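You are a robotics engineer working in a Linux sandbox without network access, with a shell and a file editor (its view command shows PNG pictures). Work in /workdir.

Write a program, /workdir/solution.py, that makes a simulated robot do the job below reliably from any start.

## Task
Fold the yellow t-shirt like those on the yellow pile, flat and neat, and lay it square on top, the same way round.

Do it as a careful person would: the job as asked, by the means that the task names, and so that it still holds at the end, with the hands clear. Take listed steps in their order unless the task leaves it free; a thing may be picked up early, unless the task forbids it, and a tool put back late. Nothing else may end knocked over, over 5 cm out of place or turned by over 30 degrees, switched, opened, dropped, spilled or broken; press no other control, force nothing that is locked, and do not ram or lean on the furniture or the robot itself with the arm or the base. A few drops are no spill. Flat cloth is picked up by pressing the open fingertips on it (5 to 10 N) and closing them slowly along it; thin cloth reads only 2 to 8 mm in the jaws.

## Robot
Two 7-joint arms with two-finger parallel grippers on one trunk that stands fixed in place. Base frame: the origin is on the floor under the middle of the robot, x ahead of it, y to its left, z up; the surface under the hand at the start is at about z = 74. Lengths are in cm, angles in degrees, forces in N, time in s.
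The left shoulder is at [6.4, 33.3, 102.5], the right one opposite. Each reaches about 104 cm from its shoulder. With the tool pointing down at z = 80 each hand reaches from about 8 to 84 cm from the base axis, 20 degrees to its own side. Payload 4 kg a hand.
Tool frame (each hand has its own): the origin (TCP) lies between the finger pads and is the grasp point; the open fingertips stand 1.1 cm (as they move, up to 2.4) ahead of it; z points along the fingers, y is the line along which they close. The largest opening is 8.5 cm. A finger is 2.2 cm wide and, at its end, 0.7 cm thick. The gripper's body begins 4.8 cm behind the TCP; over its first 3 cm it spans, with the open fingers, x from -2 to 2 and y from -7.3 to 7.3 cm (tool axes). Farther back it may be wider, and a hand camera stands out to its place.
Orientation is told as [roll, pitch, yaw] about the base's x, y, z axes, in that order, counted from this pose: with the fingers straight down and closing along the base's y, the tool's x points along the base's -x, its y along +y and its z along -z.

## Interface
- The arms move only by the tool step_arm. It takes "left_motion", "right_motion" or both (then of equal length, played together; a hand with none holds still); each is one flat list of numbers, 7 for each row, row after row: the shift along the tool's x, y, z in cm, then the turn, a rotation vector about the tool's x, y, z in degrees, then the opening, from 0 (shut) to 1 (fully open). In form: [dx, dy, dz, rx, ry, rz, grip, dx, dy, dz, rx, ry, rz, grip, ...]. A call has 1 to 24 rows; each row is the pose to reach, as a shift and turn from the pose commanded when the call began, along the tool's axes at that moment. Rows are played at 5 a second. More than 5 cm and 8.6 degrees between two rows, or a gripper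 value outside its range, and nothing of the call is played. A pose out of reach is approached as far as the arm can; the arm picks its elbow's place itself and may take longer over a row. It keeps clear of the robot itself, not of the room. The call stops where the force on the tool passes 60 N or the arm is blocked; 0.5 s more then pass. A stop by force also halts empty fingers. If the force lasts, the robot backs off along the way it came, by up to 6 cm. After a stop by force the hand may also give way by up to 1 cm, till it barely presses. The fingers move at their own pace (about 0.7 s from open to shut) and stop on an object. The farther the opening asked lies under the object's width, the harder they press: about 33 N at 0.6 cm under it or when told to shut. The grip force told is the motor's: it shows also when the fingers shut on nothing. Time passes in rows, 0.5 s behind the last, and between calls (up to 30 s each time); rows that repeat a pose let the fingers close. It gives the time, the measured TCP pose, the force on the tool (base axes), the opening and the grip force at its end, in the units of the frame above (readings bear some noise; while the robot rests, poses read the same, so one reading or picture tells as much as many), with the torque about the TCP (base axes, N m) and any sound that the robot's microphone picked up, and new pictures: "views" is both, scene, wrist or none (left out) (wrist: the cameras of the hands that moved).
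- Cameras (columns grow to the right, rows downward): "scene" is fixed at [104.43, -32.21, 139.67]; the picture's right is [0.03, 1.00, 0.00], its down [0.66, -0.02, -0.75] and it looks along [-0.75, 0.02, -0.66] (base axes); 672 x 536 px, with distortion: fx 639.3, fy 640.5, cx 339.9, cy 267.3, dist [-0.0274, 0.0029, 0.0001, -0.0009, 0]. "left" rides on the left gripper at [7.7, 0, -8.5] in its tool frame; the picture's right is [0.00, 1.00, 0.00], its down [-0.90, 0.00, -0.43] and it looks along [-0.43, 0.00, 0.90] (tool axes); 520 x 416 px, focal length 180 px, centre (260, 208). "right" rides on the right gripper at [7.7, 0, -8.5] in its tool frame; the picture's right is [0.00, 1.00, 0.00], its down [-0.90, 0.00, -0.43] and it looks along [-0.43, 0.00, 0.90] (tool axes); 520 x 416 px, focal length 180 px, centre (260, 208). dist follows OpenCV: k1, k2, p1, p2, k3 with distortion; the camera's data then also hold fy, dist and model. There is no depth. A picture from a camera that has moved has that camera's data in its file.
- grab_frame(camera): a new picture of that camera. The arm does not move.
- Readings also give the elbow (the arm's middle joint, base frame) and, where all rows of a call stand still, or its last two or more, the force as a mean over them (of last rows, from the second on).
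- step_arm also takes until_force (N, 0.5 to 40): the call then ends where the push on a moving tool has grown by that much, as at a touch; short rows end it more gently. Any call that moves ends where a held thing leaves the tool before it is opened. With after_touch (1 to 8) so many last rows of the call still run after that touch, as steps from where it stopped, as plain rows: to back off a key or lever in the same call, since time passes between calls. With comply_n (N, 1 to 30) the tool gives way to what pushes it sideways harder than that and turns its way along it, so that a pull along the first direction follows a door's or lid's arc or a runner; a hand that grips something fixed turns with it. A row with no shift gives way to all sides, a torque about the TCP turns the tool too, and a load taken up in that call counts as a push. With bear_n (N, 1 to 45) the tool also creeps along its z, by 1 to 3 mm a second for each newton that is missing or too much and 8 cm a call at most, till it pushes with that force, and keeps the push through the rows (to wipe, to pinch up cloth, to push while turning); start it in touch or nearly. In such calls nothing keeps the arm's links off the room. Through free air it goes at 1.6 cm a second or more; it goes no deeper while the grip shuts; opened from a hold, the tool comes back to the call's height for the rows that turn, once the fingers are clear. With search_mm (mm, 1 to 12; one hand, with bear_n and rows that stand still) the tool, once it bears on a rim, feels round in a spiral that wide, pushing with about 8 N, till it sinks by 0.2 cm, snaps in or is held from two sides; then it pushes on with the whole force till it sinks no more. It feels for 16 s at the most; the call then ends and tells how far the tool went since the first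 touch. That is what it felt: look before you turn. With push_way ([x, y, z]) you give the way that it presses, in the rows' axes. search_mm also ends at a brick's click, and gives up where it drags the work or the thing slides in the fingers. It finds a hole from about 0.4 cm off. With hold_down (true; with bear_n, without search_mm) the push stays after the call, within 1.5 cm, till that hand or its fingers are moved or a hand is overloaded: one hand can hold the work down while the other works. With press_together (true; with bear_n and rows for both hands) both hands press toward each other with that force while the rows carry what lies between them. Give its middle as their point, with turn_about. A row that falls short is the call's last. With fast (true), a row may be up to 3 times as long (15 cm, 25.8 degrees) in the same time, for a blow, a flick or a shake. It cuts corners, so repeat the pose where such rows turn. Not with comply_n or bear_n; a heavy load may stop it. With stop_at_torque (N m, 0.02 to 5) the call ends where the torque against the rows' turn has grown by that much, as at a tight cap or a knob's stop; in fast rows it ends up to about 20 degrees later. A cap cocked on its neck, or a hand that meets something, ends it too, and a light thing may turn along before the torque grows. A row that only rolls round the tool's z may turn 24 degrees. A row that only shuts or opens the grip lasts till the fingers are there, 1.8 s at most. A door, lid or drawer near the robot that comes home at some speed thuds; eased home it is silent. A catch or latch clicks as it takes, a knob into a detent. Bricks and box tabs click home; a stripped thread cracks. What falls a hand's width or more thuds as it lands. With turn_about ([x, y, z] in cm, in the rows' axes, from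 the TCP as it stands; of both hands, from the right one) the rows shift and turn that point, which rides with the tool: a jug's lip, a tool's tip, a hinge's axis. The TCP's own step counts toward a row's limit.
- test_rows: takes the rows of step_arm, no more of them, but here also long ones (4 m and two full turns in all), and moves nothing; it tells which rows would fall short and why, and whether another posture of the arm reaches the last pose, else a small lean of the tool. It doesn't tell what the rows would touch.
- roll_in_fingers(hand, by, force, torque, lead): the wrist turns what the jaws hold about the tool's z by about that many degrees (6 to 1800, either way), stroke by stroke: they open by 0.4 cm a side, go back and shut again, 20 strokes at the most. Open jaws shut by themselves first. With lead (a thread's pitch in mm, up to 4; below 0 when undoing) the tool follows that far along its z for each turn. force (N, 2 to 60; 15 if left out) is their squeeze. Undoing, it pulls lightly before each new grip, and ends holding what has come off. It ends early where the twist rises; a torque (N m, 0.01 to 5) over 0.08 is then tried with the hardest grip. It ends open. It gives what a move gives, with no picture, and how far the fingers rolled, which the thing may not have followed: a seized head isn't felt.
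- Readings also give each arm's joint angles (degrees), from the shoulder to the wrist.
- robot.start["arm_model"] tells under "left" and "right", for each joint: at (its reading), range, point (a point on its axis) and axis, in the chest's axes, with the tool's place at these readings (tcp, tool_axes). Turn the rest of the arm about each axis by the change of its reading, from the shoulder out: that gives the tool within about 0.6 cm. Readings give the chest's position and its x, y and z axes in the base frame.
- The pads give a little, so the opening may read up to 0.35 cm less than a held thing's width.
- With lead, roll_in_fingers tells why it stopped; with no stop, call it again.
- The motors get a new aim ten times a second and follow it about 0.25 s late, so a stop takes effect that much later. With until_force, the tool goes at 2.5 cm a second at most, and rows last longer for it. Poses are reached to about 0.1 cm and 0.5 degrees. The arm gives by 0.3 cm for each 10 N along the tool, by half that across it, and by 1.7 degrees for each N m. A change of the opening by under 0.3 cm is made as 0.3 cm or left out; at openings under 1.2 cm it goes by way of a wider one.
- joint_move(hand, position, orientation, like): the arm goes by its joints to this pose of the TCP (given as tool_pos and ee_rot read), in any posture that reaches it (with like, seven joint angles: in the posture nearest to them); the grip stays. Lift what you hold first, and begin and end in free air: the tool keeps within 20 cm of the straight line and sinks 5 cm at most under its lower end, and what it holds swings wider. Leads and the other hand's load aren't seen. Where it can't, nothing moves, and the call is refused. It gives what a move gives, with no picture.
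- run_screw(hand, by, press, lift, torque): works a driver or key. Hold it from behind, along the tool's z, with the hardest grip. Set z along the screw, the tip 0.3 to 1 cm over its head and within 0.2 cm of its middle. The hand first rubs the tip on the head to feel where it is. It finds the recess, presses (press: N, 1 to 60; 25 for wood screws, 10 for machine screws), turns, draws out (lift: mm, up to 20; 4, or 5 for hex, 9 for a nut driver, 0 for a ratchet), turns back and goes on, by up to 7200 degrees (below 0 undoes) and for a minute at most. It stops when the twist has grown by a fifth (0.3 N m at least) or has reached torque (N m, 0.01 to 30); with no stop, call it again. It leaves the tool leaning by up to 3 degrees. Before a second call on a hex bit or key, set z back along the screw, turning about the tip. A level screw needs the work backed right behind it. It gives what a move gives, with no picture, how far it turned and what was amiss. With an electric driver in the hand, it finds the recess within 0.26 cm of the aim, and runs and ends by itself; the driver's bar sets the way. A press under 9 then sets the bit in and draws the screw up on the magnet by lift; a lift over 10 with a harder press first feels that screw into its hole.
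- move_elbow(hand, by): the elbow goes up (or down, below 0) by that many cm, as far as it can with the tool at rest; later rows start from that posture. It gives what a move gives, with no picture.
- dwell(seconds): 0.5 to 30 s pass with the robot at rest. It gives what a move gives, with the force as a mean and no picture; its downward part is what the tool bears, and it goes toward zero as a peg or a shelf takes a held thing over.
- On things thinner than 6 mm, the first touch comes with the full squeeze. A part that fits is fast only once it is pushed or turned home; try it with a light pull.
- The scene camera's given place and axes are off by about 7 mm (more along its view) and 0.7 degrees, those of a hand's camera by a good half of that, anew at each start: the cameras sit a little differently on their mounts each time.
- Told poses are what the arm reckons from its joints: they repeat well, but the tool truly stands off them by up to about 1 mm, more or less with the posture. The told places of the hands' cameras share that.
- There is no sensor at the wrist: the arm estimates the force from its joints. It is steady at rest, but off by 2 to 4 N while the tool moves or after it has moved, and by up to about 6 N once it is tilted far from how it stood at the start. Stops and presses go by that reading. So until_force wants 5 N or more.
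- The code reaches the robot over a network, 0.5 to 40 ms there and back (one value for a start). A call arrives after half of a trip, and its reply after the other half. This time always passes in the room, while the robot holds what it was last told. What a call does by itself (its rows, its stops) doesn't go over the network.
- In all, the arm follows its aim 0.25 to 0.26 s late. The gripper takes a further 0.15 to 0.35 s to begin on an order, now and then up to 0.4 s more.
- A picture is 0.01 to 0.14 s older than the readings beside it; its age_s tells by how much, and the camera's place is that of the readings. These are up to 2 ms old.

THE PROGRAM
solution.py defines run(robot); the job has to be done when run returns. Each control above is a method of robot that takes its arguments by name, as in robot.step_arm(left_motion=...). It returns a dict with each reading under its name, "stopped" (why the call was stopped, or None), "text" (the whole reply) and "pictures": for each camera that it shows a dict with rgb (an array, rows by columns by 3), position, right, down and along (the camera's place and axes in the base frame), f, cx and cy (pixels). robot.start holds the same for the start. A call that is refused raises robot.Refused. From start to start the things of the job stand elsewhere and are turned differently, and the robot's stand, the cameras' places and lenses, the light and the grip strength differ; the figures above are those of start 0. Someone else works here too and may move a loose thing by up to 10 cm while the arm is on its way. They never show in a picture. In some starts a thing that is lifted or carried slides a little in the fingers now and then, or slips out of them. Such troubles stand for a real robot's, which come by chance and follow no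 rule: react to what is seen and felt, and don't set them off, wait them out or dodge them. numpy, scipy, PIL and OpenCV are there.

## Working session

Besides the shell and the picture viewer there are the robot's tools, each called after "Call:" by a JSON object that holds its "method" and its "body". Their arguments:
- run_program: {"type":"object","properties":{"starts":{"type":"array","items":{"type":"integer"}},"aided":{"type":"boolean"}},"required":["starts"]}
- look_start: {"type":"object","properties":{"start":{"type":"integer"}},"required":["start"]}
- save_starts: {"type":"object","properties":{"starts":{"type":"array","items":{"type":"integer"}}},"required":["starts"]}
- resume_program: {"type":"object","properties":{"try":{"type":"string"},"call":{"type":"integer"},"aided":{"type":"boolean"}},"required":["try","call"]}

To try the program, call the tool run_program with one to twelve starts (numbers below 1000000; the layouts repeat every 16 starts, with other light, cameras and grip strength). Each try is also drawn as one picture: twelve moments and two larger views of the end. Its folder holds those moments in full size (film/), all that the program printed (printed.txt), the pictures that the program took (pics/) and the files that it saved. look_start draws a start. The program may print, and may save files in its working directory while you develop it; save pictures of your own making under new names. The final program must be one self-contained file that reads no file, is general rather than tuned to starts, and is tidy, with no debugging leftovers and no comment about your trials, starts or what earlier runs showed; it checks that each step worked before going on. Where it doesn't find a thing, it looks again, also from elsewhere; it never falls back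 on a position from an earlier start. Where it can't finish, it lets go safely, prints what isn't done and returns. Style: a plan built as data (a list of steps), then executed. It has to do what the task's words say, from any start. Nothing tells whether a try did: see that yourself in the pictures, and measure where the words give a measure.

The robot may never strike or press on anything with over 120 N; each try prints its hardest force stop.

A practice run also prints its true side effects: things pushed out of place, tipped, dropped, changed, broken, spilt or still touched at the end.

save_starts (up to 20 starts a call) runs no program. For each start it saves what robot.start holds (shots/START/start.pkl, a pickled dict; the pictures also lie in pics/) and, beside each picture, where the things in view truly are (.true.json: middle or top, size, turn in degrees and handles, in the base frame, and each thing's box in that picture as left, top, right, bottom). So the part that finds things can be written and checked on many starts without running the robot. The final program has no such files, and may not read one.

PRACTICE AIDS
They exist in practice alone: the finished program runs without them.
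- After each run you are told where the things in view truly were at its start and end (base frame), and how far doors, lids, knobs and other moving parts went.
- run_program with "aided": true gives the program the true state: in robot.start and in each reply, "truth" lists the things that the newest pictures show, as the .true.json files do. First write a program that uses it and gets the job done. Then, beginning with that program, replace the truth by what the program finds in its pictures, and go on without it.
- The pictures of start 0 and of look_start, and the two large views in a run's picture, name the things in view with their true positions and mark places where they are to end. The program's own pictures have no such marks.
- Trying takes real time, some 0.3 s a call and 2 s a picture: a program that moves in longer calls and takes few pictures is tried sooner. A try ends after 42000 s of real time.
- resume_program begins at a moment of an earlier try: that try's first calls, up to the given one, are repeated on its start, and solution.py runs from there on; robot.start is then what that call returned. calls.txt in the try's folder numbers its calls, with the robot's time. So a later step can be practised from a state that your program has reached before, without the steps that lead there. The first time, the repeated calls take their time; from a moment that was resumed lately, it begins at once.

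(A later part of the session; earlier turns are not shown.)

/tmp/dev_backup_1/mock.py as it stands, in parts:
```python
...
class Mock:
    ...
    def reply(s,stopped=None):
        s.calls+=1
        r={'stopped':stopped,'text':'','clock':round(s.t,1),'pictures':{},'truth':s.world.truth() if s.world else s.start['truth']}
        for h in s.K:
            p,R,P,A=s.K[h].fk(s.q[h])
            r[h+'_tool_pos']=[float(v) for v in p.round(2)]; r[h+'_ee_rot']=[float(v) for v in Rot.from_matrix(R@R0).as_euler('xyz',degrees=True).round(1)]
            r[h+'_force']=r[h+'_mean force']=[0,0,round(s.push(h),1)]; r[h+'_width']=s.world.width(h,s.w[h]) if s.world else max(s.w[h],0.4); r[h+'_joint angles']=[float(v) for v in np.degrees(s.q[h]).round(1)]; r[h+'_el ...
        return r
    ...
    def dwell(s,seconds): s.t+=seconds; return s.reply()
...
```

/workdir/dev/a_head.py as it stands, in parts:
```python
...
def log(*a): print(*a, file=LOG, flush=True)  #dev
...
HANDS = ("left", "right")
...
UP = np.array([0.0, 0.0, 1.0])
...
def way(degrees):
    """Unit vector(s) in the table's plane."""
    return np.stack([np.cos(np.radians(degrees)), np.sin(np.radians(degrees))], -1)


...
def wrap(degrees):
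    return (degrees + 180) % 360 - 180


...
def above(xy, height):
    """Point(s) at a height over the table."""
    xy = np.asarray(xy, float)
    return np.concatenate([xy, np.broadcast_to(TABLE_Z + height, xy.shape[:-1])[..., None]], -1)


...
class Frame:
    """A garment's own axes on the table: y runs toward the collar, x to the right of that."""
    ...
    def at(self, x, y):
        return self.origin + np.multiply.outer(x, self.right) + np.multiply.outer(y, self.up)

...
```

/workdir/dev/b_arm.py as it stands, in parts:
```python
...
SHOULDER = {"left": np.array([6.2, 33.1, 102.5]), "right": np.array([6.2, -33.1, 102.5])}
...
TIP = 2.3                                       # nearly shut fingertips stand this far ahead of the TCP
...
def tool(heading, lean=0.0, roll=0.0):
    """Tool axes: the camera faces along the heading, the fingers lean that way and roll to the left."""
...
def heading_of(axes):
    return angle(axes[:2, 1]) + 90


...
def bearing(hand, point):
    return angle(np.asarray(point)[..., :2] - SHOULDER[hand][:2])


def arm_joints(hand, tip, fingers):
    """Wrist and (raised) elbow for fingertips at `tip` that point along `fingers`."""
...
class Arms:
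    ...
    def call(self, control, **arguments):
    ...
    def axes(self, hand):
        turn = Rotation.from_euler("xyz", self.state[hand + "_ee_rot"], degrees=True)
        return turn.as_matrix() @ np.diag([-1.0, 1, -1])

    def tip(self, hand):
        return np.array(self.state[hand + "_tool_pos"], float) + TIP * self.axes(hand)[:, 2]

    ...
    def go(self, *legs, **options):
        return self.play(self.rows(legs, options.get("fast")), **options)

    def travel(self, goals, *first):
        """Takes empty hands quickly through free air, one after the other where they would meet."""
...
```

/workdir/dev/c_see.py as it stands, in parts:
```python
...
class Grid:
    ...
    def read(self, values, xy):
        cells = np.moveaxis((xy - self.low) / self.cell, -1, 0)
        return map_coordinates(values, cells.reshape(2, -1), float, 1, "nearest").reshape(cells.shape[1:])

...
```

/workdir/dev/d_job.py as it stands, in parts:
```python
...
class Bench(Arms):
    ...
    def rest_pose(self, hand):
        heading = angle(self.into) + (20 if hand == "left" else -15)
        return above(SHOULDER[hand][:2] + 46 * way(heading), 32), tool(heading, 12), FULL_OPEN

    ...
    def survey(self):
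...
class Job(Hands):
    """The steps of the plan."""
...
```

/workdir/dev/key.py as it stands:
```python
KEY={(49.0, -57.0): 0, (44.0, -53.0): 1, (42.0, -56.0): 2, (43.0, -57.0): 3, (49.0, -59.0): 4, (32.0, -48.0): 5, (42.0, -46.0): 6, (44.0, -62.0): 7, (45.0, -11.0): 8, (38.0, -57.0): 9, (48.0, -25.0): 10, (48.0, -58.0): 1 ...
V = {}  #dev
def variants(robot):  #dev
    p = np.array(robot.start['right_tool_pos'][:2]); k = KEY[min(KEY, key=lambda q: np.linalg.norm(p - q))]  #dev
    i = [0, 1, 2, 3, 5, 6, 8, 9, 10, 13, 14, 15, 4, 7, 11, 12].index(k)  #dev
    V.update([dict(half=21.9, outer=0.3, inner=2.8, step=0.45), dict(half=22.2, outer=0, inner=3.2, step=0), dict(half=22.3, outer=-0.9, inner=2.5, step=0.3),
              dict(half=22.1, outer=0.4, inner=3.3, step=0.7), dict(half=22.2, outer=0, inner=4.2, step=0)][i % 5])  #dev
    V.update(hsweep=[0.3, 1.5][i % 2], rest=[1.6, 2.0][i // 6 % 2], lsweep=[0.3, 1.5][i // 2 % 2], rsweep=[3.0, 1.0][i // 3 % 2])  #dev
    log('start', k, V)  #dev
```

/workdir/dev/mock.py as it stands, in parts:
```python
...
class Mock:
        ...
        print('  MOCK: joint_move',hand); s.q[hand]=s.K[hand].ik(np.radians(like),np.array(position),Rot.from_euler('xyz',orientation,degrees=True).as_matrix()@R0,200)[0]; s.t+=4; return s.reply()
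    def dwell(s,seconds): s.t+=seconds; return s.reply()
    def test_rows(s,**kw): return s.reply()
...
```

```bash
cd /workdir; cp solution.py dev/sol9.py; cat > dev/e4.py <<'EOF'

import pickle
def posture(hand, tip, axes):
    wrist, elbow = arm_joints(hand, tip, axes[:, 2])
    sign, own = (-1 if hand == "left" else 1), bearing(hand, wrist)
    upper, fore, fingers = (np.degrees(np.arctan2(v[:2] @ way(own), v[2])) % 360 for v in (elbow - SHOULDER[hand], wrist - elbow, axes[:, 2]))
    return [float(wrap(q)) for q in (sign * own, upper, 0, fore - upper, 0, fingers - fore, sign * (heading_of(axes) - own))]

class Spy:
    def __init__(s, robot): s.r = robot; s.start = robot.start; s.Refused = robot.Refused; s.log = []
    def __getattr__(s, name):
        def f(**kw):
            r = getattr(s.r, name)(**kw)
            s.log.append((name, kw, {k: v for k, v in r.items() if k != 'pictures'}))
            log(len(s.log), name, {k: v for k, v in kw.items() if 'motion' not in k}, 'rows', max([len(v) // 7 for k, v in kw.items() if 'motion' in k], default=0), 't', r['clock'], *[[round(q) for q in r[h + '_joint angles']] for h in HANDS], r['left_width'], r['right_width'], r['stopped'], r['text'][:200].split('clock')[0].replace('\n', ' ') if name != 'step_arm' else '')
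            return r
        return f

def run(robot):
    spy = Spy(robot); job = Job(spy)
    def jm(hand, tip, axes):
        return job.call('joint_move', hand=hand, position=[float(v) for v in tip - TIP * axes[:, 2]], orientation=[float(v) for v in Rotation.from_matrix(axes @ np.diag([-1., 1, -1])).as_euler('xyz', degrees=True)], like=posture(hand, tip, axes))
    def tr(f):
        try: f()
        except Setback as e: log('SETBACK', e)
    job.survey()
    F = Frame(SHOULDER['left'][:2] + job.into * (job.edge - SHOULDER['left'][:2] @ job.into), job.into)
    k = int(abs(robot.start['right_tool_pos'][0]) * 100) % 2
    log('mode', k)
    for h in HANDS:
        if k: tr(lambda: jm(h, job.tip(h), job.axes(h)))
        else: tr(lambda: job.call('move_elbow', hand=h, by=15))
    job.travel({h: job.rest_pose(h) for h in HANDS})
    for uv, turn in (((35, 30), 0), ((38, 15), 60), ((0, 35), -70), ((-10, 20), 80), ((45, 10), 0)):
        p = F.at(*uv); tr(lambda: job.travel({'right': (above(p, 22), tool(bearing('right', p) + turn), 4)}))
    tr(lambda: job.call('move_elbow', hand='right', by=15))
    tr(lambda: job.call('move_elbow', hand='right', by=-5))
    tr(lambda: job.call('move_elbow', hand='right', by=8))
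    tr(lambda: jm('right', *job.rest_pose('right')[:2]))
    for uv, turn in (((0, 10), 0), ((-15, 12), 60), ((15, 10), -70), ((30, 8), 50)):
        p = F.at(*uv); tr(lambda: job.travel({'left': (above(p, 25), tool(bearing('left', p) + turn, 20), 4)}))
    tr(lambda: job.call('move_elbow', hand='left', by=15))
    p = F.at(0, 10); tr(lambda: jm('left', above(p, 25), tool(bearing('left', p), 30)))
    tr(lambda: jm('left', *job.rest_pose('left')[:2]))
    t = job.tip('left')
    log('grip rows')
    job.go({'left': (t, None, 3.2)})
    job.go({'left': (t, None, 3.2)}, {'rows': 3, 'left': (t, None, 1.5)}, {'left': (None, None, 0)}, {'left': (t + 2.5 * UP,)})
    job.go({'left': (t, None, 3.2)})
    job.go({'left': (t, None, 3.2)}, {'rows': 3, 'left': (t + 0.6 * UP, None, 1.5)}, {'left': (None, None, 0)}, {'left': (t + 2.5 * UP,)})
    job.go({'left': (t, None, 3.2)})
    job.go({'rows': 6, 'left': (t + 0.3 * UP, None, 0)})
    job.go({'left': (t, None, 3.2)})
    job.go({'left': (None, None, 0)})
    job.go({'left': (None, None, 3.2)})
    job.go({'left': (None, None, 1.4)})
    job.go({'left': (None, None, 0)})
    job.go({'rows': 3, 'left': (job.tip('left') + 0.3 * UP, None, 3.2)})
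    pickle.dump((spy.log, {k: v for k, v in robot.start.items() if k != 'pictures'}), open('calls.pkl', 'wb'))
EOF
cat dev/a_head.py dev/b_arm.py dev/c_see.py dev/key.py dev/d_job.py dev/e4.py > solution.py
python3 - <<'EOF'
import re
s=open('/workdir/dev/mock.py').read()
if 'move_elbow' not in s:
    s=s.replace("    def dwell(","    def move_elbow(s,hand,by): s.t+=1; return s.reply()\n    def dwell(")
    open('/workdir/dev/mock.py','w').write(s)
EOF
python3 dev/mockrun.py 2; cut -c1-200 /tmp/mr/2/log.txt
```

```text
  MOCK: joint_move left
  MOCK: joint_move right
  MOCK: joint_move right
  MOCK: joint_move left
  MOCK: joint_move left
2 time 63 calls 34 short 0 gap 19 {}
1 step_arm {'fast': True} rows 8 t 3.5 [39, 41, 14, 46, -12, 63, 6] [-26, 15, -3, 64, 1, 90, 0] 8.5 8.5 None 
2 grab_frame {'camera': 'left'} rows 0 t 3.5 [39, 41, 14, 46, -12, 63, 6] [-26, 15, -3, 64, 1, 90, 0] 8.5 8.5 None 
3 grab_frame {'camera': 'right'} rows 0 t 3.5 [39, 41, 14, 46, -12, 63, 6] [-26, 15, -3, 64, 1, 90, 0] 8.5 8.5 None 
mode 1
4 joint_move {'hand': 'left', 'position': [68.09, -8.43, 108.77], 'orientation': [0.0, 30.000000000000018, 146.1], 'like': [33.852990440072176, 41.07745585859746, 0.0, 46.40202764660137, 0.0, 62.52052
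5 joint_move {'hand': 'right', 'position': [49.22, -52.23, 118.28], 'orientation': [0.0, 9.90000000000002, 156.1], 'like': [-23.98300615371079, 14.9534274723338, 0.0, 64.69152572222691, 0.0, 90.455056
6 step_arm {'fast': True} rows 3 t 12.9 [26, 11, 2, 88, -1, 68, 1] [-48, 11, 14, 89, -3, 69, 3] 8.5 8.5 None 
7 step_arm {'fast': True} rows 3 t 14.0 [26, 11, 2, 88, -1, 68, 1] [-31, 37, 1, 66, -1, 77, 1] 8.5 4.0 None 
8 step_arm {'fast': True} rows 3 t 15.6 [26, 11, 2, 88, -1, 68, 1] [-41, 18, -13, 98, 4, 65, 56] 8.5 4.0 None 
9 step_arm {'fast': True} rows 5 t 18.6 [26, 11, 2, 88, -1, 68, 1] [-5, 59, 8, 25, -7, 82, -68] 8.5 4.0 None 
10 step_arm {'fast': True} rows 7 t 22.0 [26, 11, 2, 88, -1, 68, 1] [6, 58, -10, 25, 9, 87, 78] 8.5 4.0 None 
11 step_arm {'fast': True} rows 6 t 24.4 [26, 11, 2, 88, -1, 68, 1] [-24, 9, 20, 109, -4, 62, 4] 8.5 4.0 None 
12 move_elbow {'hand': 'right', 'by': 15} rows 0 t 25.4 [26, 11, 2, 88, -1, 68, 1] [-24, 9, 20, 109, -4, 62, 4] 8.5 4.0 None 
13 move_elbow {'hand': 'right', 'by': -5} rows 0 t 26.4 [26, 11, 2, 88, -1, 68, 1] [-24, 9, 20, 109, -4, 62, 4] 8.5 4.0 None 
14 move_elbow {'hand': 'right', 'by': 8} rows 0 t 27.4 [26, 11, 2, 88, -1, 68, 1] [-24, 9, 20, 109, -4, 62, 4] 8.5 4.0 None 
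15 joint_move {'hand': 'right', 'position': [29.304061430036906, -72.32291299641803, 108.24973948168775], 'orientation': [0.0, 12.000000000000004, 120.50000000000001], 'like': [-59.499999999999986, 11
16 step_arm {'fast': True} rows 4 t 33.1 [44, 57, -3, 26, 3, 71, 0] [-60, 11, 0, 88, 0, 68, 0] 4.0 4.0 None 
17 step_arm {'fast': True} rows 4 t 35.1 [46, 60, 17, 25, 6, 66, -71] [-60, 11, 0, 88, 0, 68, 0] 4.0 4.0 None 
18 step_arm {'fast': True} rows 7 t 38.6 [40, 61, -29, 26, 4, 68, 80] [-60, 11, 0, 88, 0, 68, 0] 4.0 4.0 None 
19 step_arm {'fast': True} rows 5 t 41.9 [75, 60, 14, 26, 7, 65, -60] [-60, 11, 0, 88, 0, 68, 0] 4.0 4.0 None 
20 move_elbow {'hand': 'left', 'by': 15} rows 0 t 42.9 [75, 60, 14, 26, 7, 65, -60] [-60, 11, 0, 88, 0, 68, 0] 4.0 4.0 None 
21 joint_move {'hand': 'left', 'position': [62.97673971724366, -22.694346728767236, 100.9918584287042], 'orientation': [0.0, 30.000000000000018, 135.50000000000003], 'like': [44.5, 51.0129141321344, 0
22 joint_move {'hand': 'left', 'position': [47.62307781158577, 14.222415856291128, 108.24973948168775], 'orientation': [0.0, 12.000000000000004, 155.5], 'like': [24.5, 11.115697157902815, 0.0, 88.4867
grip rows
23 step_arm {} rows 1 t 51.6 [24, 11, 0, 88, 0, 68, 1] [-60, 11, 0, 88, 0, 68, 0] 3.2 4.0 None 
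24 step_arm {} rows 6 t 53.3 [24, 11, 0, 84, 0, 73, 0] [-60, 11, 0, 88, 0, 68, 0] 0.46 4.0 None 
25 step_arm {} rows 1 t 54.0 [24, 11, 0, 88, 0, 68, 0] [-60, 11, 0, 88, 0, 68, 0] 3.2 4.0 None 
26 step_arm {} rows 6 t 55.7 [24, 11, 0, 84, 0, 73, 0] [-60, 11, 0, 88, 0, 68, 0] 0.0 4.0 None 
27 step_arm {} rows 1 t 56.4 [24, 11, 0, 88, 0, 68, 0] [-60, 11, 0, 88, 0, 68, 0] 3.2 4.0 None 
28 step_arm {} rows 6 t 58.1 [24, 11, 0, 88, 0, 69, 0] [-60, 11, 0, 88, 0, 68, 0] 0.0 4.0 None 
29 step_arm {} rows 1 t 58.8 [24, 11, 0, 88, 0, 68, 0] [-60, 11, 0, 88, 0, 68, 0] 3.2 4.0 None 
30 step_arm {} rows 1 t 59.5 [24, 11, 0, 88, 0, 68, 0] [-60, 11, 0, 88, 0, 68, 0] 0.0 4.0 None 
31 step_arm {} rows 1 t 60.2 [24, 11, 0, 88, 0, 68, 0] [-60, 11, 0, 88, 0, 68, 0] 3.2 4.0 None 
32 step_arm {} rows 1 t 60.9 [24, 11, 0, 88, 0, 68, 0] [-60, 11, 0, 88, 0, 68, 0] 1.4 4.0 None 
33 step_arm {} rows 1 t 61.6 [24, 11, 0, 88, 0, 68, 0] [-60, 11, 0, 88, 0, 68, 0] 0.0 4.0 None 
34 step_arm {} rows 3 t 62.7 [24, 11, 0, 88, 0, 69, 0] [-60, 11, 0, 88, 0, 68, 0] 3.2 4.0 None 
```

Call:
{"method": "run_program", "body": {"starts": [2,3,5,8]}}

```text
start 2: the program crashed; ended at 3 s after 2 calls; force stops 0; side effects: none; picture: runs/010_start2/film.png
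truly, at the start (base frame, cm): yellow t-shirt middle [59.9, -32.5, 76.6], its own corners (two of the hem, then the upper outer ends) [[61.1, -34.0, 74.1], [61.3, -27.3, 74.1], [61.4, -23.1, 74.5], [61.4, -42.3, 74.1]], the middle of its top edge [66.1, -22.9, 74.1], 24% lying open; folded yellow t-shirt middle [42.4, -68.7, 79.2], turned -168.0 degrees; folded yellow t-shirt middle [42.5, -69.3, 77.1], turned -167.0 degrees; folded yellow t-shirt middle [42.9, -68.6, 75.0], turned -170.0 degrees
truly, at the end (base frame, cm): yellow t-shirt middle [59.9, -32.5, 76.6], its own corners (two of the hem, then the upper outer ends) [[61.1, -34.0, 74.1], [61.3, -27.3, 74.1], [61.4, -23.1, 74.5], [61.4, -42.3, 74.1]], the middle of its top edge [66.1, -22.9, 74.1], 24% lying open; folded yellow t-shirt middle [42.4, -68.7, 79.2], turned -168.0 degrees
Traceback (most recent call last):
  File "solution.py", line 1358, in run
    job.survey()
    ~~~~~~~~~~^^
  File "solution.py", line 705, in survey
    self.shots += [self.picture(hand) for hand in HANDS]
                   ~~~~~~~~~~~~^^^^^^
  File "solution.py", line 282, in picture
    return self.call("grab_frame", camera=camera)["pictures"][camera]
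           ~~~~~~~~~^^^^^^^^^^^^^^^^^^^^^^^^^^^^^
  File "solution.py", line 258, in call
    reply = getattr(self.robot, control)(**arguments)
  File "solution.py", line 1347, in f
    log(len(s.log), name, {k: v for k, v in kw.items() if 'motion' not in k}, 'rows', max([len(v) // 7 for k, v in kw.items() if 'motion' in k], default=0), 't', r['clock'], *[[round(q) for q in r[h + '_joint angles']] for h in HANDS], r['left_width'], r['right_width'], r['stopped'], r['text'][:200].split('clock')[0].replace('\n', ' ') if name != 'step_arm' else '')
                                                                                                                                                                  ~^^^^^^^^^
KeyError: 'clock'

start 3: the program crashed; ended at 3 s after 2 calls; force stops 0; side effects: none; picture: runs/010_start3/film.png
truly, at the start (base frame, cm): yellow t-shirt middle [63.3, -42.4, 76.6], its own corners (two of the hem, then the upper outer ends) [[64.6, -43.8, 74.1], [64.2, -37.1, 74.1], [63.9, -32.9, 74.5], [65.8, -52.0, 74.1]], the middle of its top edge [68.6, -32.2, 74.1], 24% lying open; folded yellow t-shirt middle [50.3, -70.9, 79.2], turned -141.0 degrees; folded yellow t-shirt middle [50.5, -72.1, 77.1], turned -140.0 degrees; folded yellow t-shirt middle [50.3, -71.4, 75.0], turned -143.0 degrees
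truly, at the end (base frame, cm): yellow t-shirt middle [63.3, -42.4, 76.6], its own corners (two of the hem, then the upper outer ends) [[64.6, -43.8, 74.1], [64.2, -37.1, 74.1], [63.9, -32.9, 74.5], [65.8, -52.0, 74.1]], the middle of its top edge [68.6, -32.2, 74.1], 24% lying open; folded yellow t-shirt middle [50.3, -70.9, 79.2], turned -141.0 degrees
Traceback (most recent call last):
  File "solution.py", line 1358, in run
    job.survey()
    ~~~~~~~~~~^^
  File "solution.py", line 705, in survey
    self.shots += [self.picture(hand) for hand in HANDS]
                   ~~~~~~~~~~~~^^^^^^
  File "solution.py", line 282, in picture
    return self.call("grab_frame", camera=camera)["pictures"][camera]
           ~~~~~~~~~^^^^^^^^^^^^^^^^^^^^^^^^^^^^^
  File "solution.py", line 258, in call
    reply = getattr(self.robot, control)(**arguments)
  File "solution.py", line 1347, in f
    log(len(s.log), name, {k: v for k, v in kw.items() if 'motion' not in k}, 'rows', max([len(v) // 7 for k, v in kw.items() if 'motion' in k], default=0), 't', r['clock'], *[[round(q) for q in r[h + '_joint angles']] for h in HANDS], r['left_width'], r['right_width'], r['stopped'], r['text'][:200].split('clock')[0].replace('\n', ' ') if name != 'step_arm' else '')
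                                                                                                                                                                  ~^^^^^^^^^
KeyError: 'clock'

start 5: the program crashed; ended at 3 s after 2 calls; force stops 0; side effects: none; picture: runs/010_start5/film.png
truly, at the start (base frame, cm): yellow t-shirt middle [60.1, -48.2, 76.6], its own corners (two of the hem, then the upper outer ends) [[60.2, -50.1, 74.1], [64.3, -44.9, 74.1], [66.9, -41.6, 74.5], [55.5, -57.0, 74.1]], the middle of its top edge [70.9, -44.1, 74.1], 24% lying open; folded yellow t-shirt middle [41.3, -68.4, 79.2], turned -108.0 degrees; folded yellow t-shirt middle [41.8, -69.2, 77.1], turned -107.0 degrees; folded yellow t-shirt middle [41.4, -68.5, 75.0], turned -109.0 degrees
truly, at the end (base frame, cm): yellow t-shirt middle [60.1, -48.2, 76.6], its own corners (two of the hem, then the upper outer ends) [[60.2, -50.1, 74.1], [64.3, -44.9, 74.1], [66.9, -41.6, 74.5], [55.5, -57.0, 74.1]], the middle of its top edge [70.9, -44.1, 74.1], 24% lying open; folded yellow t-shirt middle [41.3, -68.4, 79.2], turned -108.0 degrees; folded yellow t-shirt middle [41.8, -69.2, 77.1], turned -107.0 degrees
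Traceback (most recent call last):
  File "solution.py", line 1358, in run
    job.survey()
    ~~~~~~~~~~^^
  File "solution.py", line 705, in survey
    self.shots += [self.picture(hand) for hand in HANDS]
                   ~~~~~~~~~~~~^^^^^^
  File "solution.py", line 282, in picture
    return self.call("grab_frame", camera=camera)["pictures"][camera]
           ~~~~~~~~~^^^^^^^^^^^^^^^^^^^^^^^^^^^^^
  File "solution.py", line 258, in call
    reply = getattr(self.robot, control)(**arguments)
  File "solution.py", line 1347, in f
    log(len(s.log), name, {k: v for k, v in kw.items() if 'motion' not in k}, 'rows', max([len(v) // 7 for k, v in kw.items() if 'motion' in k], default=0), 't', r['clock'], *[[round(q) for q in r[h + '_joint angles']] for h in HANDS], r['left_width'], r['right_width'], r['stopped'], r['text'][:200].split('clock')[0].replace('\n', ' ') if name != 'step_arm' else '')
                                                                                                                                                                  ~^^^^^^^^^
KeyError: 'clock'

start 8: the program crashed; ended at 3 s after 2 calls; force stops 0; side effects: none; picture: runs/010_start8/film.png
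truly, at the start (base frame, cm): yellow t-shirt middle [64.9, 20.4, 76.6], its own corners (two of the hem, then the upper outer ends) [[66.7, 19.7, 74.1], [63.6, 25.6, 74.1], [61.7, 29.4, 74.5], [71.0, 12.6, 74.1]], the middle of its top edge [65.6, 31.9, 74.1], 24% lying open; folded yellow t-shirt middle [70.5, -21.8, 79.2], turned -91.0 degrees; folded yellow t-shirt middle [71.6, -22.0, 77.1], turned -90.0 degrees; folded yellow t-shirt middle [70.9, -21.7, 75.0], turned -93.0 degrees
truly, at the end (base frame, cm): yellow t-shirt middle [64.9, 20.4, 76.6], its own corners (two of the hem, then the upper outer ends) [[66.7, 19.7, 74.1], [63.6, 25.6, 74.1], [61.7, 29.4, 74.5], [71.0, 12.6, 74.1]], the middle of its top edge [65.6, 31.9, 74.1], 24% lying open; folded yellow t-shirt middle [70.5, -21.8, 79.2], turned -91.0 degrees; returns tray middle [74.0, 67.0, 77.5], turned -86.0 degrees; folded yellow t-shirt middle [71.6, -22.0, 77.1], turned -90.0 degrees; folded yellow t-shirt middle [70.9, -21.7, 75.0], turned -93.0 degrees
Traceback (most recent call last):
  File "solution.py", line 1358, in run
    job.survey()
    ~~~~~~~~~~^^
  File "solution.py", line 705, in survey
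    self.shots += [self.picture(hand) for hand in HANDS]
                   ~~~~~~~~~~~~^^^^^^
  File "solution.py", line 282, in picture
    return self.call("grab_frame", camera=camera)["pictures"][camera]
           ~~~~~~~~~^^^^^^^^^^^^^^^^^^^^^^^^^^^^^
  File "solution.py", line 258, in call
    reply = getattr(self.robot, control)(**arguments)
  File "solution.py", line 1347, in f
    log(len(s.log), name, {k: v for k, v in kw.items() if 'motion' not in k}, 'rows', max([len(v) // 7 for k, v in kw.items() if 'motion' in k], default=0), 't', r['clock'], *[[round(q) for q in r[h + '_joint angles']] for h in HANDS], r['left_width'], r['right_width'], r['stopped'], r['text'][:200].split('clock')[0].replace('\n', ' ') if name != 'step_arm' else '')
                                                                                                                                                                  ~^^^^^^^^^
KeyError: 'clock'
```

```bash
cd /workdir; sed -i "s/^            s.log.append((name, kw/            if name == 'grab_frame': return r\n            s.log.append((name, kw/" dev/e4.py
sed -i "s/r\['text'\]\[:200\].split('clock')\[0\]/r.get('text','')[:200].split('clock')[0]/" dev/e4.py
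cat dev/a_head.py dev/b_arm.py dev/c_see.py dev/key.py dev/d_job.py dev/e4.py > solution.py; python3 dev/mockrun.py 2 | tail -1
```

```text
2 time 63 calls 34 short 0 gap 19 {}
```

Call:
{"method": "run_program", "body": {"starts": [2,3,5,8], "aided": true}}

```text
start 2: the program ran to its end; ended at 70 s after 34 calls; force stops 0; side effects: none; picture: runs/011_start2/film.png
truly, at the start (base frame, cm): yellow t-shirt middle [59.9, -32.5, 76.6], its own corners (two of the hem, then the upper outer ends) [[61.1, -34.0, 74.1], [61.3, -27.3, 74.1], [61.4, -23.1, 74.5], [61.4, -42.3, 74.1]], the middle of its top edge [66.1, -22.9, 74.1], 24% lying open; folded yellow t-shirt middle [42.4, -68.7, 79.2], turned -168.0 degrees; folded yellow t-shirt middle [42.5, -69.3, 77.1], turned -167.0 degrees; folded yellow t-shirt middle [42.9, -68.6, 75.0], turned -170.0 degrees
truly, at the end (base frame, cm): yellow t-shirt middle [59.9, -32.5, 76.6], its own corners (two of the hem, then the upper outer ends) [[61.1, -34.0, 74.1], [61.3, -27.3, 74.1], [61.4, -23.1, 74.5], [61.4, -42.3, 74.1]], the middle of its top edge [66.1, -22.9, 74.1], 24% lying open; folded yellow t-shirt middle [42.4, -68.7, 79.2], turned -168.0 degrees; folded yellow t-shirt middle [42.5, -69.3, 77.1], turned -167.0 degrees; folded yellow t-shirt middle [42.9, -68.6, 75.0], turned -170.0 degrees

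start 3: the program ran to its end; ended at 71 s after 34 calls; force stops 0; side effects: none; picture: runs/011_start3/film.png
truly, at the start (base frame, cm): yellow t-shirt middle [63.3, -42.4, 76.6], its own corners (two of the hem, then the upper outer ends) [[64.6, -43.8, 74.1], [64.2, -37.1, 74.1], [63.9, -32.9, 74.5], [65.8, -52.0, 74.1]], the middle of its top edge [68.6, -32.2, 74.1], 24% lying open; folded yellow t-shirt middle [50.3, -70.9, 79.2], turned -141.0 degrees; folded yellow t-shirt middle [50.5, -72.1, 77.1], turned -140.0 degrees; folded yellow t-shirt middle [50.3, -71.4, 75.0], turned -143.0 degrees
truly, at the end (base frame, cm): yellow t-shirt middle [63.3, -42.4, 76.6], its own corners (two of the hem, then the upper outer ends) [[64.6, -43.8, 74.1], [64.2, -37.1, 74.1], [63.9, -32.9, 74.5], [65.8, -52.0, 74.1]], the middle of its top edge [68.6, -32.2, 74.1], 24% lying open; folded yellow t-shirt middle [50.3, -70.9, 79.2], turned -141.0 degrees; folded yellow t-shirt middle [50.5, -72.1, 77.1], turned -140.0 degrees; folded yellow t-shirt middle [50.3, -71.4, 75.0], turned -143.0 degrees

start 5: the program ran to its end; ended at 68 s after 34 calls; force stops 0; side effects: none; picture: runs/011_start5/film.png
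truly, at the start (base frame, cm): yellow t-shirt middle [60.1, -48.2, 76.6], its own corners (two of the hem, then the upper outer ends) [[60.2, -50.1, 74.1], [64.3, -44.9, 74.1], [66.9, -41.6, 74.5], [55.5, -57.0, 74.1]], the middle of its top edge [70.9, -44.1, 74.1], 24% lying open; folded yellow t-shirt middle [41.3, -68.4, 79.2], turned -108.0 degrees; folded yellow t-shirt middle [41.8, -69.2, 77.1], turned -107.0 degrees; folded yellow t-shirt middle [41.4, -68.5, 75.0], turned -109.0 degrees
truly, at the end (base frame, cm): yellow t-shirt middle [60.1, -48.2, 76.6], its own corners (two of the hem, then the upper outer ends) [[60.2, -50.1, 74.1], [64.3, -44.9, 74.1], [66.9, -41.6, 74.5], [55.5, -57.0, 74.1]], the middle of its top edge [70.9, -44.1, 74.1], 24% lying open; folded yellow t-shirt middle [41.3, -68.4, 79.2], turned -108.0 degrees; folded yellow t-shirt middle [41.8, -69.2, 77.1], turned -107.0 degrees; folded yellow t-shirt middle [41.4, -68.5, 75.0], turned -109.0 degrees

start 8: the program ran to its end; ended at 71 s after 34 calls; force stops 0; side effects: none; picture: runs/011_start8/film.png
truly, at the start (base frame, cm): yellow t-shirt middle [64.9, 20.4, 76.6], its own corners (two of the hem, then the upper outer ends) [[66.7, 19.7, 74.1], [63.6, 25.6, 74.1], [61.7, 29.4, 74.5], [71.0, 12.6, 74.1]], the middle of its top edge [65.6, 31.9, 74.1], 24% lying open; folded yellow t-shirt middle [70.5, -21.8, 79.2], turned -91.0 degrees; folded yellow t-shirt middle [71.6, -22.0, 77.1], turned -90.0 degrees; folded yellow t-shirt middle [70.9, -21.7, 75.0], turned -93.0 degrees
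truly, at the end (base frame, cm): yellow t-shirt middle [64.9, 20.4, 76.6], its own corners (two of the hem, then the upper outer ends) [[66.7, 19.7, 74.1], [63.6, 25.6, 74.1], [61.7, 29.4, 74.5], [71.0, 12.6, 74.1]], the middle of its top edge [65.6, 31.9, 74.1], 24% lying open; folded yellow t-shirt middle [70.5, -21.8, 79.2], turned -91.0 degrees; folded yellow t-shirt middle [71.6, -22.0, 77.1], turned -90.0 degrees
```

```bash
cd /workdir; for k in 2 3; do sed -E "s/'position'.*'like': (\[[^]]*\])\}/like/" runs/011_start$k/log.txt | cut -c1-230; done; grep mode runs/011_start*/log.txt
```

```text
1 step_arm {'fast': True} rows 8 t 3.2 [52, 46, 52, 47, -44, 70, 19] [-56, 22, -53, 63, 21, 93, -15] 8.51 8.51 None 
mode 1
2 joint_move {'hand': 'left', like rows 0 t 6.4 [34, 41, 0, 46, 0, 63, 0] [-56, 22, -53, 63, 21, 93, -15] 8.51 8.51 None 
3 joint_move {'hand': 'right', like rows 0 t 9.4 [34, 41, 0, 46, 0, 63, 0] [-24, 15, 1, 64, 0, 90, 0] 8.51 8.51 None 
4 step_arm {'fast': True} rows 3 t 11.5 [25, 11, 2, 88, -1, 68, 2] [-46, 11, 17, 88, -4, 69, 3] 8.51 8.51 None 
5 step_arm {'fast': True} rows 3 t 13.5 [25, 11, 2, 88, -1, 68, 2] [-29, 36, 6, 67, -4, 77, 3] 8.51 3.99 None 
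6 step_arm {'fast': True} rows 3 t 15.8 [25, 11, 2, 88, -1, 68, 2] [-55, 20, -32, 98, 12, 65, 49] 8.51 3.99 None 
7 step_arm {'fast': True} rows 5 t 18.6 [25, 11, 2, 88, -1, 68, 2] [-1, 60, 29, 24, -27, 84, -64] 8.51 3.99 None 
8 step_arm {'fast': True} rows 7 t 21.6 [25, 11, 2, 88, -1, 68, 2] [1, 60, -36, 25, 33, 88, 72] 8.51 3.99 None 
9 step_arm {'fast': True} rows 6 t 24.1 [25, 11, 2, 88, -1, 68, 2] [-41, 9, 0, 109, 0, 62, 0] 8.51 3.99 None 
10 move_elbow {'hand': 'right', 'by': 15} rows 0 t 24.9 [25, 11, 2, 88, -1, 68, 2] [-41, 9, 0, 109, 0, 62, 0] 8.51 3.99 None 
11 move_elbow {'hand': 'right', 'by': -5} rows 0 t 28.3 [25, 11, 2, 88, -1, 68, 2] [-97, 31, -83, 107, 32, 72, -36] 8.51 3.99 None 
12 move_elbow {'hand': 'right', 'by': 8} rows 0 t 30.3 [25, 11, 2, 88, -1, 68, 2] [-80, 14, -47, 108, 12, 63, -13] 8.51 3.99 None 
13 joint_move {'hand': 'right', like rows 0 t 33.1 [25, 11, 2, 88, -1, 68, 2] [-58, 11, 1, 88, 0, 68, 0] 8.51 3.99 None 
14 step_arm {'fast': True} rows 4 t 35.6 [43, 58, -4, 25, 3, 72, -1] [-58, 11, 1, 88, 0, 68, 0] 3.99 3.99 None 
15 step_arm {'fast': True} rows 4 t 37.2 [53, 63, 57, 27, -34, 67, -61] [-58, 11, 1, 88, 0, 68, 0] 3.99 3.99 None 
16 step_arm {'fast': True} rows 7 t 41.0 [37, 64, -52, 26, 28, 69, 73] [-58, 11, 1, 88, 0, 68, 0] 3.99 3.99 None 
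17 step_arm {'fast': True} rows 5 t 43.8 [82, 62, 47, 27, -26, 66, -51] [-58, 11, 1, 88, 0, 68, 0] 3.99 3.99 None 
18 move_elbow {'hand': 'left', 'by': 15} rows 0 t 45.6 [76, 59, 19, 27, 2, 64, -58] [-58, 11, 1, 88, 0, 68, 0] 3.99 3.99 None 
19 joint_move {'hand': 'left', like rows 0 t 49.3 [44, 51, -1, 41, 0, 58, 0] [-58, 11, 1, 88, 0, 68, 0] 3.99 3.99 None 
20 joint_move {'hand': 'left', like rows 0 t 52.1 [24, 11, 0, 89, 0, 68, 0] [-58, 11, 1, 88, 0, 68, 0] 3.99 3.99 None 
grip rows
21 step_arm {} rows 1 t 53.2 [24, 11, 0, 88, 0, 69, 1] [-58, 11, 1, 88, 0, 68, 0] 3.19 3.99 None 
22 step_arm {} rows 6 t 55.6 [24, 10, 0, 85, 0, 72, 0] [-58, 11, 1, 88, 0, 68, 0] 0.0 3.99 None 
23 step_arm {} rows 1 t 56.8 [24, 11, 0, 88, 0, 68, 0] [-58, 11, 1, 88, 0, 68, 0] 3.19 3.99 None 
24 step_arm {} rows 6 t 59.0 [24, 11, 0, 84, 0, 73, 0] [-58, 11, 1, 88, 0, 68, 0] 0.0 3.99 None 
25 step_arm {} rows 1 t 60.2 [24, 11, 0, 88, 0, 68, 0] [-58, 11, 1, 88, 0, 68, 0] 3.19 3.99 None 
26 step_arm {} rows 6 t 62.6 [24, 11, 0, 88, 0, 69, 1] [-58, 11, 1, 88, 0, 68, 0] 0.0 3.99 None 
27 step_arm {} rows 1 t 63.8 [24, 11, 0, 88, 0, 68, 0] [-58, 11, 1, 88, 0, 68, 0] 3.19 3.99 None 
28 step_arm {} rows 1 t 65.1 [24, 11, 0, 88, 0, 68, 0] [-58, 11, 1, 88, 0, 68, 0] 0.0 3.99 None 
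29 step_arm {} rows 1 t 66.4 [24, 11, 0, 88, 0, 68, 0] [-58, 11, 1, 88, 0, 68, 0] 3.19 3.99 None 
30 step_arm {} rows 1 t 67.5 [24, 11, 0, 88, 0, 68, 0] [-58, 11, 1, 88, 0, 68, 0] 1.41 3.99 None 
31 step_arm {} rows 1 t 68.6 [24, 11, 0, 88, 0, 68, 0] [-58, 11, 1, 88, 0, 68, 0] 0.0 3.99 None 
32 step_arm {} rows 3 t 69.7 [24, 11, 0, 88, 0, 69, 0] [-58, 11, 1, 88, 0, 68, 0] 3.15 3.99 None 
1 step_arm {'fast': True} rows 8 t 3.1 [48, 48, 48, 40, -41, 74, 15] [-61, 23, -63, 65, 24, 94, -18] 8.51 8.51 None 
mode 1
2 joint_move {'hand': 'left', like rows 0 t 6.1 [33, 44, 0, 39, 0, 69, 0] [-61, 23, -63, 65, 24, 94, -18] 8.51 8.51 None 
3 joint_move {'hand': 'right', like rows 0 t 9.7 [33, 45, 0, 38, 0, 69, 0] [-24, 14, 0, 66, 0, 90, 0] 8.51 8.51 None 
4 step_arm {'fast': True} rows 3 t 11.9 [25, 11, 1, 89, 0, 68, 0] [-46, 11, 17, 89, -4, 68, 3] 8.51 8.51 None 
5 step_arm {'fast': True} rows 3 t 13.8 [25, 11, 1, 89, 0, 68, 0] [-29, 35, 6, 69, -3, 76, 3] 8.51 4.0 None 
6 step_arm {'fast': True} rows 3 t 16.1 [25, 11, 1, 89, 0, 68, 0] [-53, 18, -29, 99, 10, 65, 50] 8.51 4.0 None 
7 step_arm {'fast': True} rows 5 t 19.8 [25, 11, 1, 89, 0, 68, 0] [3, 60, 44, 26, -40, 86, -60] 8.51 4.0 None 
8 step_arm {'fast': True} rows 7 t 22.8 [25, 11, 1, 89, 0, 68, 0] [3, 60, -29, 24, 27, 90, 74] 8.51 4.0 None 
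9 step_arm {'fast': True} rows 6 t 25.4 [25, 11, 1, 89, 0, 68, 0] [-41, 8, 0, 111, -1, 61, 0] 8.51 4.0 None 
10 move_elbow {'hand': 'right', 'by': 15} rows 0 t 26.2 [25, 11, 1, 89, 0, 68, 0] [-41, 8, 0, 111, 0, 61, 0] 8.51 4.0 None 
11 move_elbow {'hand': 'right', 'by': -5} rows 0 t 29.7 [25, 11, 1, 89, 0, 68, 0] [-99, 30, -84, 109, 32, 70, -36] 8.51 4.0 None 
12 move_elbow {'hand': 'right', 'by': 8} rows 0 t 31.8 [25, 11, 1, 89, 0, 68, 0] [-79, 12, -45, 110, 9, 62, -11] 8.51 4.0 None 
13 joint_move {'hand': 'right', like rows 0 t 34.5 [25, 11, 1, 89, 0, 68, 0] [-59, 11, 1, 88, 0, 68, 1] 8.51 4.0 None 
14 step_arm {'fast': True} rows 3 t 36.3 [43, 57, -5, 25, 4, 74, -1] [-59, 11, 1, 88, 0, 68, 0] 4.05 4.0 None 
15 step_arm {'fast': True} rows 4 t 38.7 [53, 63, 56, 28, -33, 68, -60] [-59, 11, 1, 88, 0, 68, 0] 4.05 4.0 None 
16 step_arm {'fast': True} rows 7 t 42.0 [39, 63, -41, 23, 16, 73, 76] [-59, 11, 1, 88, 0, 68, 0] 4.05 4.0 None 
17 step_arm {'fast': True} rows 5 t 45.0 [83, 63, 57, 26, -35, 70, -50] [-59, 11, 1, 88, 0, 68, 0] 4.05 4.0 None 
18 move_elbow {'hand': 'left', 'by': 15} rows 0 t 47.3 [76, 60, 17, 25, 4, 67, -59] [-59, 11, 1, 88, 0, 68, 0] 4.05 4.0 None 
19 joint_move {'hand': 'left', like rows 0 t 51.0 [44, 49, 0, 45, 0, 56, 0] [-59, 11, 1, 88, 0, 68, 0] 4.05 4.0 None 
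20 joint_move {'hand': 'left', like rows 0 t 53.8 [26, 11, 2, 88, 0, 68, 1] [-59, 11, 1, 88, 0, 68, 0] 4.05 4.0 None 
grip rows
21 step_arm {} rows 1 t 54.7 [26, 11, 2, 88, 0, 68, 1] [-59, 11, 1, 88, 0, 68, 0] 3.23 4.0 None 
22 step_arm {} rows 6 t 57.4 [26, 11, 2, 84, 0, 73, 1] [-59, 11, 1, 88, 0, 68, 0] 0.0 4.0 None 
23 step_arm {} rows 1 t 58.6 [25, 11, 2, 88, 0, 68, 1] [-59, 11, 1, 88, 0, 68, 0] 3.19 4.0 None 
24 step_arm {} rows 6 t 60.6 [25, 11, 2, 84, 0, 73, 1] [-59, 11, 1, 88, 0, 68, 0] 0.0 4.0 None 
25 step_arm {} rows 1 t 61.9 [25, 11, 1, 88, 0, 68, 1] [-59, 11, 1, 88, 0, 68, 0] 3.19 4.0 None 
26 step_arm {} rows 6 t 64.2 [25, 11, 1, 88, 0, 69, 1] [-59, 11, 1, 88, 0, 68, 0] 0.0 4.0 None 
27 step_arm {} rows 1 t 65.4 [25, 11, 1, 88, 0, 68, 1] [-59, 11, 1, 88, 0, 68, 0] 3.19 4.0 None 
28 step_arm {} rows 1 t 66.7 [25, 11, 1, 88, 0, 68, 1] [-59, 11, 1, 88, 0, 68, 0] 0.0 4.0 None 
29 step_arm {} rows 1 t 67.8 [25, 11, 1, 88, 0, 68, 1] [-59, 11, 1, 88, 0, 68, 0] 3.19 4.0 None 
30 step_arm {} rows 1 t 68.9 [25, 11, 1, 88, 0, 68, 1] [-59, 11, 1, 88, 0, 68, 0] 1.41 4.0 None 
31 step_arm {} rows 1 t 70.0 [25, 11, 1, 88, 0, 68, 1] [-59, 11, 1, 88, 0, 68, 0] 0.0 4.0 None 
32 step_arm {} rows 3 t 71.3 [25, 11, 1, 88, 0, 69, 1] [-59, 11, 1, 88, 0, 68, 0] 3.19 4.0 None 
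runs/011_start2/log.txt:mode 1
runs/011_start3/log.txt:mode 1
runs/011_start5/log.txt:mode 0
runs/011_start8/log.txt:mode 1
```

```bash
cd /workdir; cat > /tmp/fitik.py <<'EOF'
import pickle,numpy as np,sys
sys.path.insert(0,'/workdir/dev'); from mock import Kin,R0
from scipy.spatial.transform import Rotation as Rot
from scipy.optimize import least_squares
data=[]
for k in (2,3,5,8):
    L,st=pickle.load(open(f'/workdir/runs/011_start{k}/calls.pkl','rb'))
    K={h:Kin(st['arm_model'][h],np.array(st['chest position'])) for h in('left','right')}
    prev=st
    for name,kw,r in L:
        for h in K:
            m=kw.get(h+'_motion')
            if m and len(m)>14 and kw.get('fast'): data.append((k,h,K[h],np.radians(prev[h+'_joint angles']),np.array(m).reshape(-1,7),np.array(r[h+'_joint angles']),r['clock']-prev['clock']))
        prev=r
def sim(K,q,m,w,g,tgt=None):
    p0,Q0=K.fk(q)[:2]; last=np.zeros(6)
    for row in m[:,:6]:
        for s in (.25,.5,.75,1):
            x=last+s*(row-last); p=p0+Q0@x[:3]; R=Q0@Rot.from_rotvec(x[3:],degrees=True).as_matrix()
            for it in range(2):
                t,Q,P,A=K.fk(q); e=np.r_[(p-t)/100,Rot.from_matrix(R@Q.T).as_rotvec()]
                J=np.vstack([np.cross(A,t-P).T/100,A.T]); Ji=(w[:,None]*J.T)@np.linalg.inv(J@(w[:,None]*J.T)+1e-5*np.eye(6))
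                q=q+Ji@e+(it==0)*(np.eye(7)-Ji@J)@(-g*(q-(0 if tgt is None else tgt)))
        last=row
    return np.degrees(q)
def res(x,mode):
    w=np.exp(np.r_[0,x[:6]]); out=[]
    for k,h,K,q,m,qe,dt in data:
        out.append((sim(K,q,m,w,x[6:13]*1e-2,K.q0 if mode else None)-qe)[[0,2,4,6]])
    return np.ravel(out)
r=res(np.zeros(13),0); print('plain',np.abs(r).mean())
for (k,h,K,q,m,qe,dt),e in list(zip(data,r.reshape(-1,4)))[:14]: print(k,h,np.degrees(q).round(),qe.round(),e.round())
f=least_squares(lambda x:res(np.r_[x,np.zeros(7)],0),np.zeros(6),max_nfev=8,loss='soft_l1',f_scale=3); print('weights',np.exp(f.x).round(2),np.abs(f.fun).mean())
EOF
time python3 /tmp/fitik.py; sed -n 2,4p runs/011_start5/log.txt | cut -c1-200
```

```text
plain 30.56709653271865
2 left [ 35.  42.   1.  41.  -0.  97. 145.] [ 52.  46.  52.  47. -44.  70.  19.] [-10. -29.  25. -10.]
2 right [ -12.   20.   29.   92.  -10.   70. -137.] [-56.  22. -53.  63.  21.  93. -15.] [ 32.  54. -21.  15.]
2 left [34. 41.  0. 46. -0. 63.  0.] [25. 11.  2. 88. -1. 68.  2.] [ 1.  1.  0. -1.]
2 right [-24.  15.   1.  64.  -0.  90.   0.] [-46.  11.  17.  88.  -4.  69.   3.] [-1. -1. -0.  0.]
2 right [-46.  11.  17.  88.  -4.  69.   3.] [-29.  36.   6.  67.  -4.  77.   3.] [ 0. -0.  0. -0.]
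2 right [-29.  36.   6.  67.  -4.  77.   3.] [-55.  20. -32.  98.  12.  65.  49.] [17. 23. -9.  9.]
2 right [-55.  20. -32.  98.  12.  65.  49.] [ -1.  60.  29.  24. -27.  84. -64.] [ -7. -36.  33.  -8.]
2 right [ -1.  60.  29.  24. -27.  84. -64.] [  1.  60. -36.  25.  33.  88.  72.] [  9.  47. -42.  10.]
2 right [  1.  60. -36.  25.  33.  88.  72.] [-41.   9.   0. 109.  -0.  62.   0.] [-10. -12.   3.  -2.]
2 left [25. 11.  2. 88. -1. 68.  2.] [43. 58. -4. 25.  3. 72. -1.] [ 0.  1. -1.  0.]
2 left [43. 58. -4. 25.  3. 72. -1.] [ 53.  63.  57.  27. -34.  67. -61.] [ -7. -40.  40. -10.]
2 left [ 53.  63.  57.  27. -34.  67. -61.] [ 37.  64. -52.  26.  28.  69.  73.] [ 11.  64. -63.  16.]
2 left [ 37.  64. -52.  26.  28.  69.  73.] [ 82.  62.  47.  27. -26.  66. -51.] [-12. -61.  61. -15.]
3 left [ 39.  40. -22.  40.  14. 101. 127.] [ 48.  48.  48.  40. -41.  74.  15.] [-15. -47.  40. -14.]
weights [1.   1.16 0.9  0.85 0.96 1.03] 23.404250799045606
mode 0
2 move_elbow {'hand': 'left', 'by': 15} rows 0 t 4.3 [48, 44, 34, 47, -30, 63, 14] [-57, 28, -62, 59, 28, 96, -19] 8.51 8.51 None 
3 move_elbow {'hand': 'right', 'by': 15} rows 0 t 5.8 [48, 44, 34, 47, -30, 63, 14] [-48, 22, -39, 59, 16, 93, -11] 8.51 8.51 None 
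real	0m6.371s
user	0m6.434s
sys	0m0.044s
```

```bash
cd /workdir; cat >> /tmp/fitik.py <<'EOF'
def sim2(K,q,m,p,lim,v,gain):
    p0,Q0=K.fk(q)[:2]; last=np.zeros(6)
    for row in m[:,:6]:
        for s in (.25,.5,.75,1):
            x=last+s*(row-last); pp=p0+Q0@x[:3]; R=Q0@Rot.from_rotvec(x[3:],degrees=True).as_matrix()
            for it in range(2):
                t,Q,P,A=K.fk(q); e=np.r_[(pp-t)/100,Rot.from_matrix(R@Q.T).as_rotvec()]
                J=np.vstack([np.cross(A,t-P).T/100,A.T]); dq=J.T@np.linalg.solve(J@J.T+1e-5*np.eye(6),e)
                if it==0:
                    n=np.linalg.svd(J)[2][-1]; al=np.radians(np.linspace(-lim,lim,41)); c=dq+al[:,None]*n
                    cost=((np.abs(c)/v)**p).sum(1)**(1/p) if not gain else np.abs(al)*gain+(((q+c)/K.lim[:,1])[:,[0,2,4,6]]**p).sum(1)
                    dq=c[np.argmin(cost)]
                q=q+dq
        last=row
    return np.degrees(q)
for p,lim,gain in ((4,10,0),(16,10,0),(16,3,0),(8,2,0),(2,2,.01),(2,1,.01),(4,2,.001)):
    r=np.array([(sim2(K,q,m,p,lim,np.ones(7),gain)-qe)[[0,2,4,6]] for k,h,K,q,m,qe,dt in data]); print(p,lim,gain,np.abs(r).mean().round(1),r[:14,1].round())
EOF
sed -i 's/^f=least_sq.*//; s/^for (k,h,K,q,m,qe,dt),e in.*//' /tmp/fitik.py; python3 /tmp/fitik.py
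```

```text
plain 30.56709653271865
4 10 0 42.3 [ 17.   2.  -9.   3.  -3.   5.   4.  -2.   9.  10. -20.  16. -16.  -7.]
16 10 0 53.6 [ 49. -19. -28.  -2.   5.  -5.  29. -45.  -0.  38.  -5. -14.  12.  25.]
16 3 0 26.6 [ 34. -20. -22.  -3.   4.  -4.   4. -13.   3.  26.  -7.   4. -18.  21.]
8 2 0 40.1 [ 17.   1. -15.   0.   1.   5.  -9.   6.   8.  17. -18.  23. -32.   0.]
2 2 0.01 34.7 [-56.  65. -10.   9.   5.  31. -18.  28.  17.  -4. -40.  27. -39. -52.]
2 1 0.01 93.4 [-53.  63.  -8.   8.   4.  31. -22.  28.   8.  -4. -40.  43. -46. -52.]
4 2 0.001 35.3 [-64.  69. -11.  14.  10.  22. -13.  22.  18. -15. -39.  23. -55. -64.]
```

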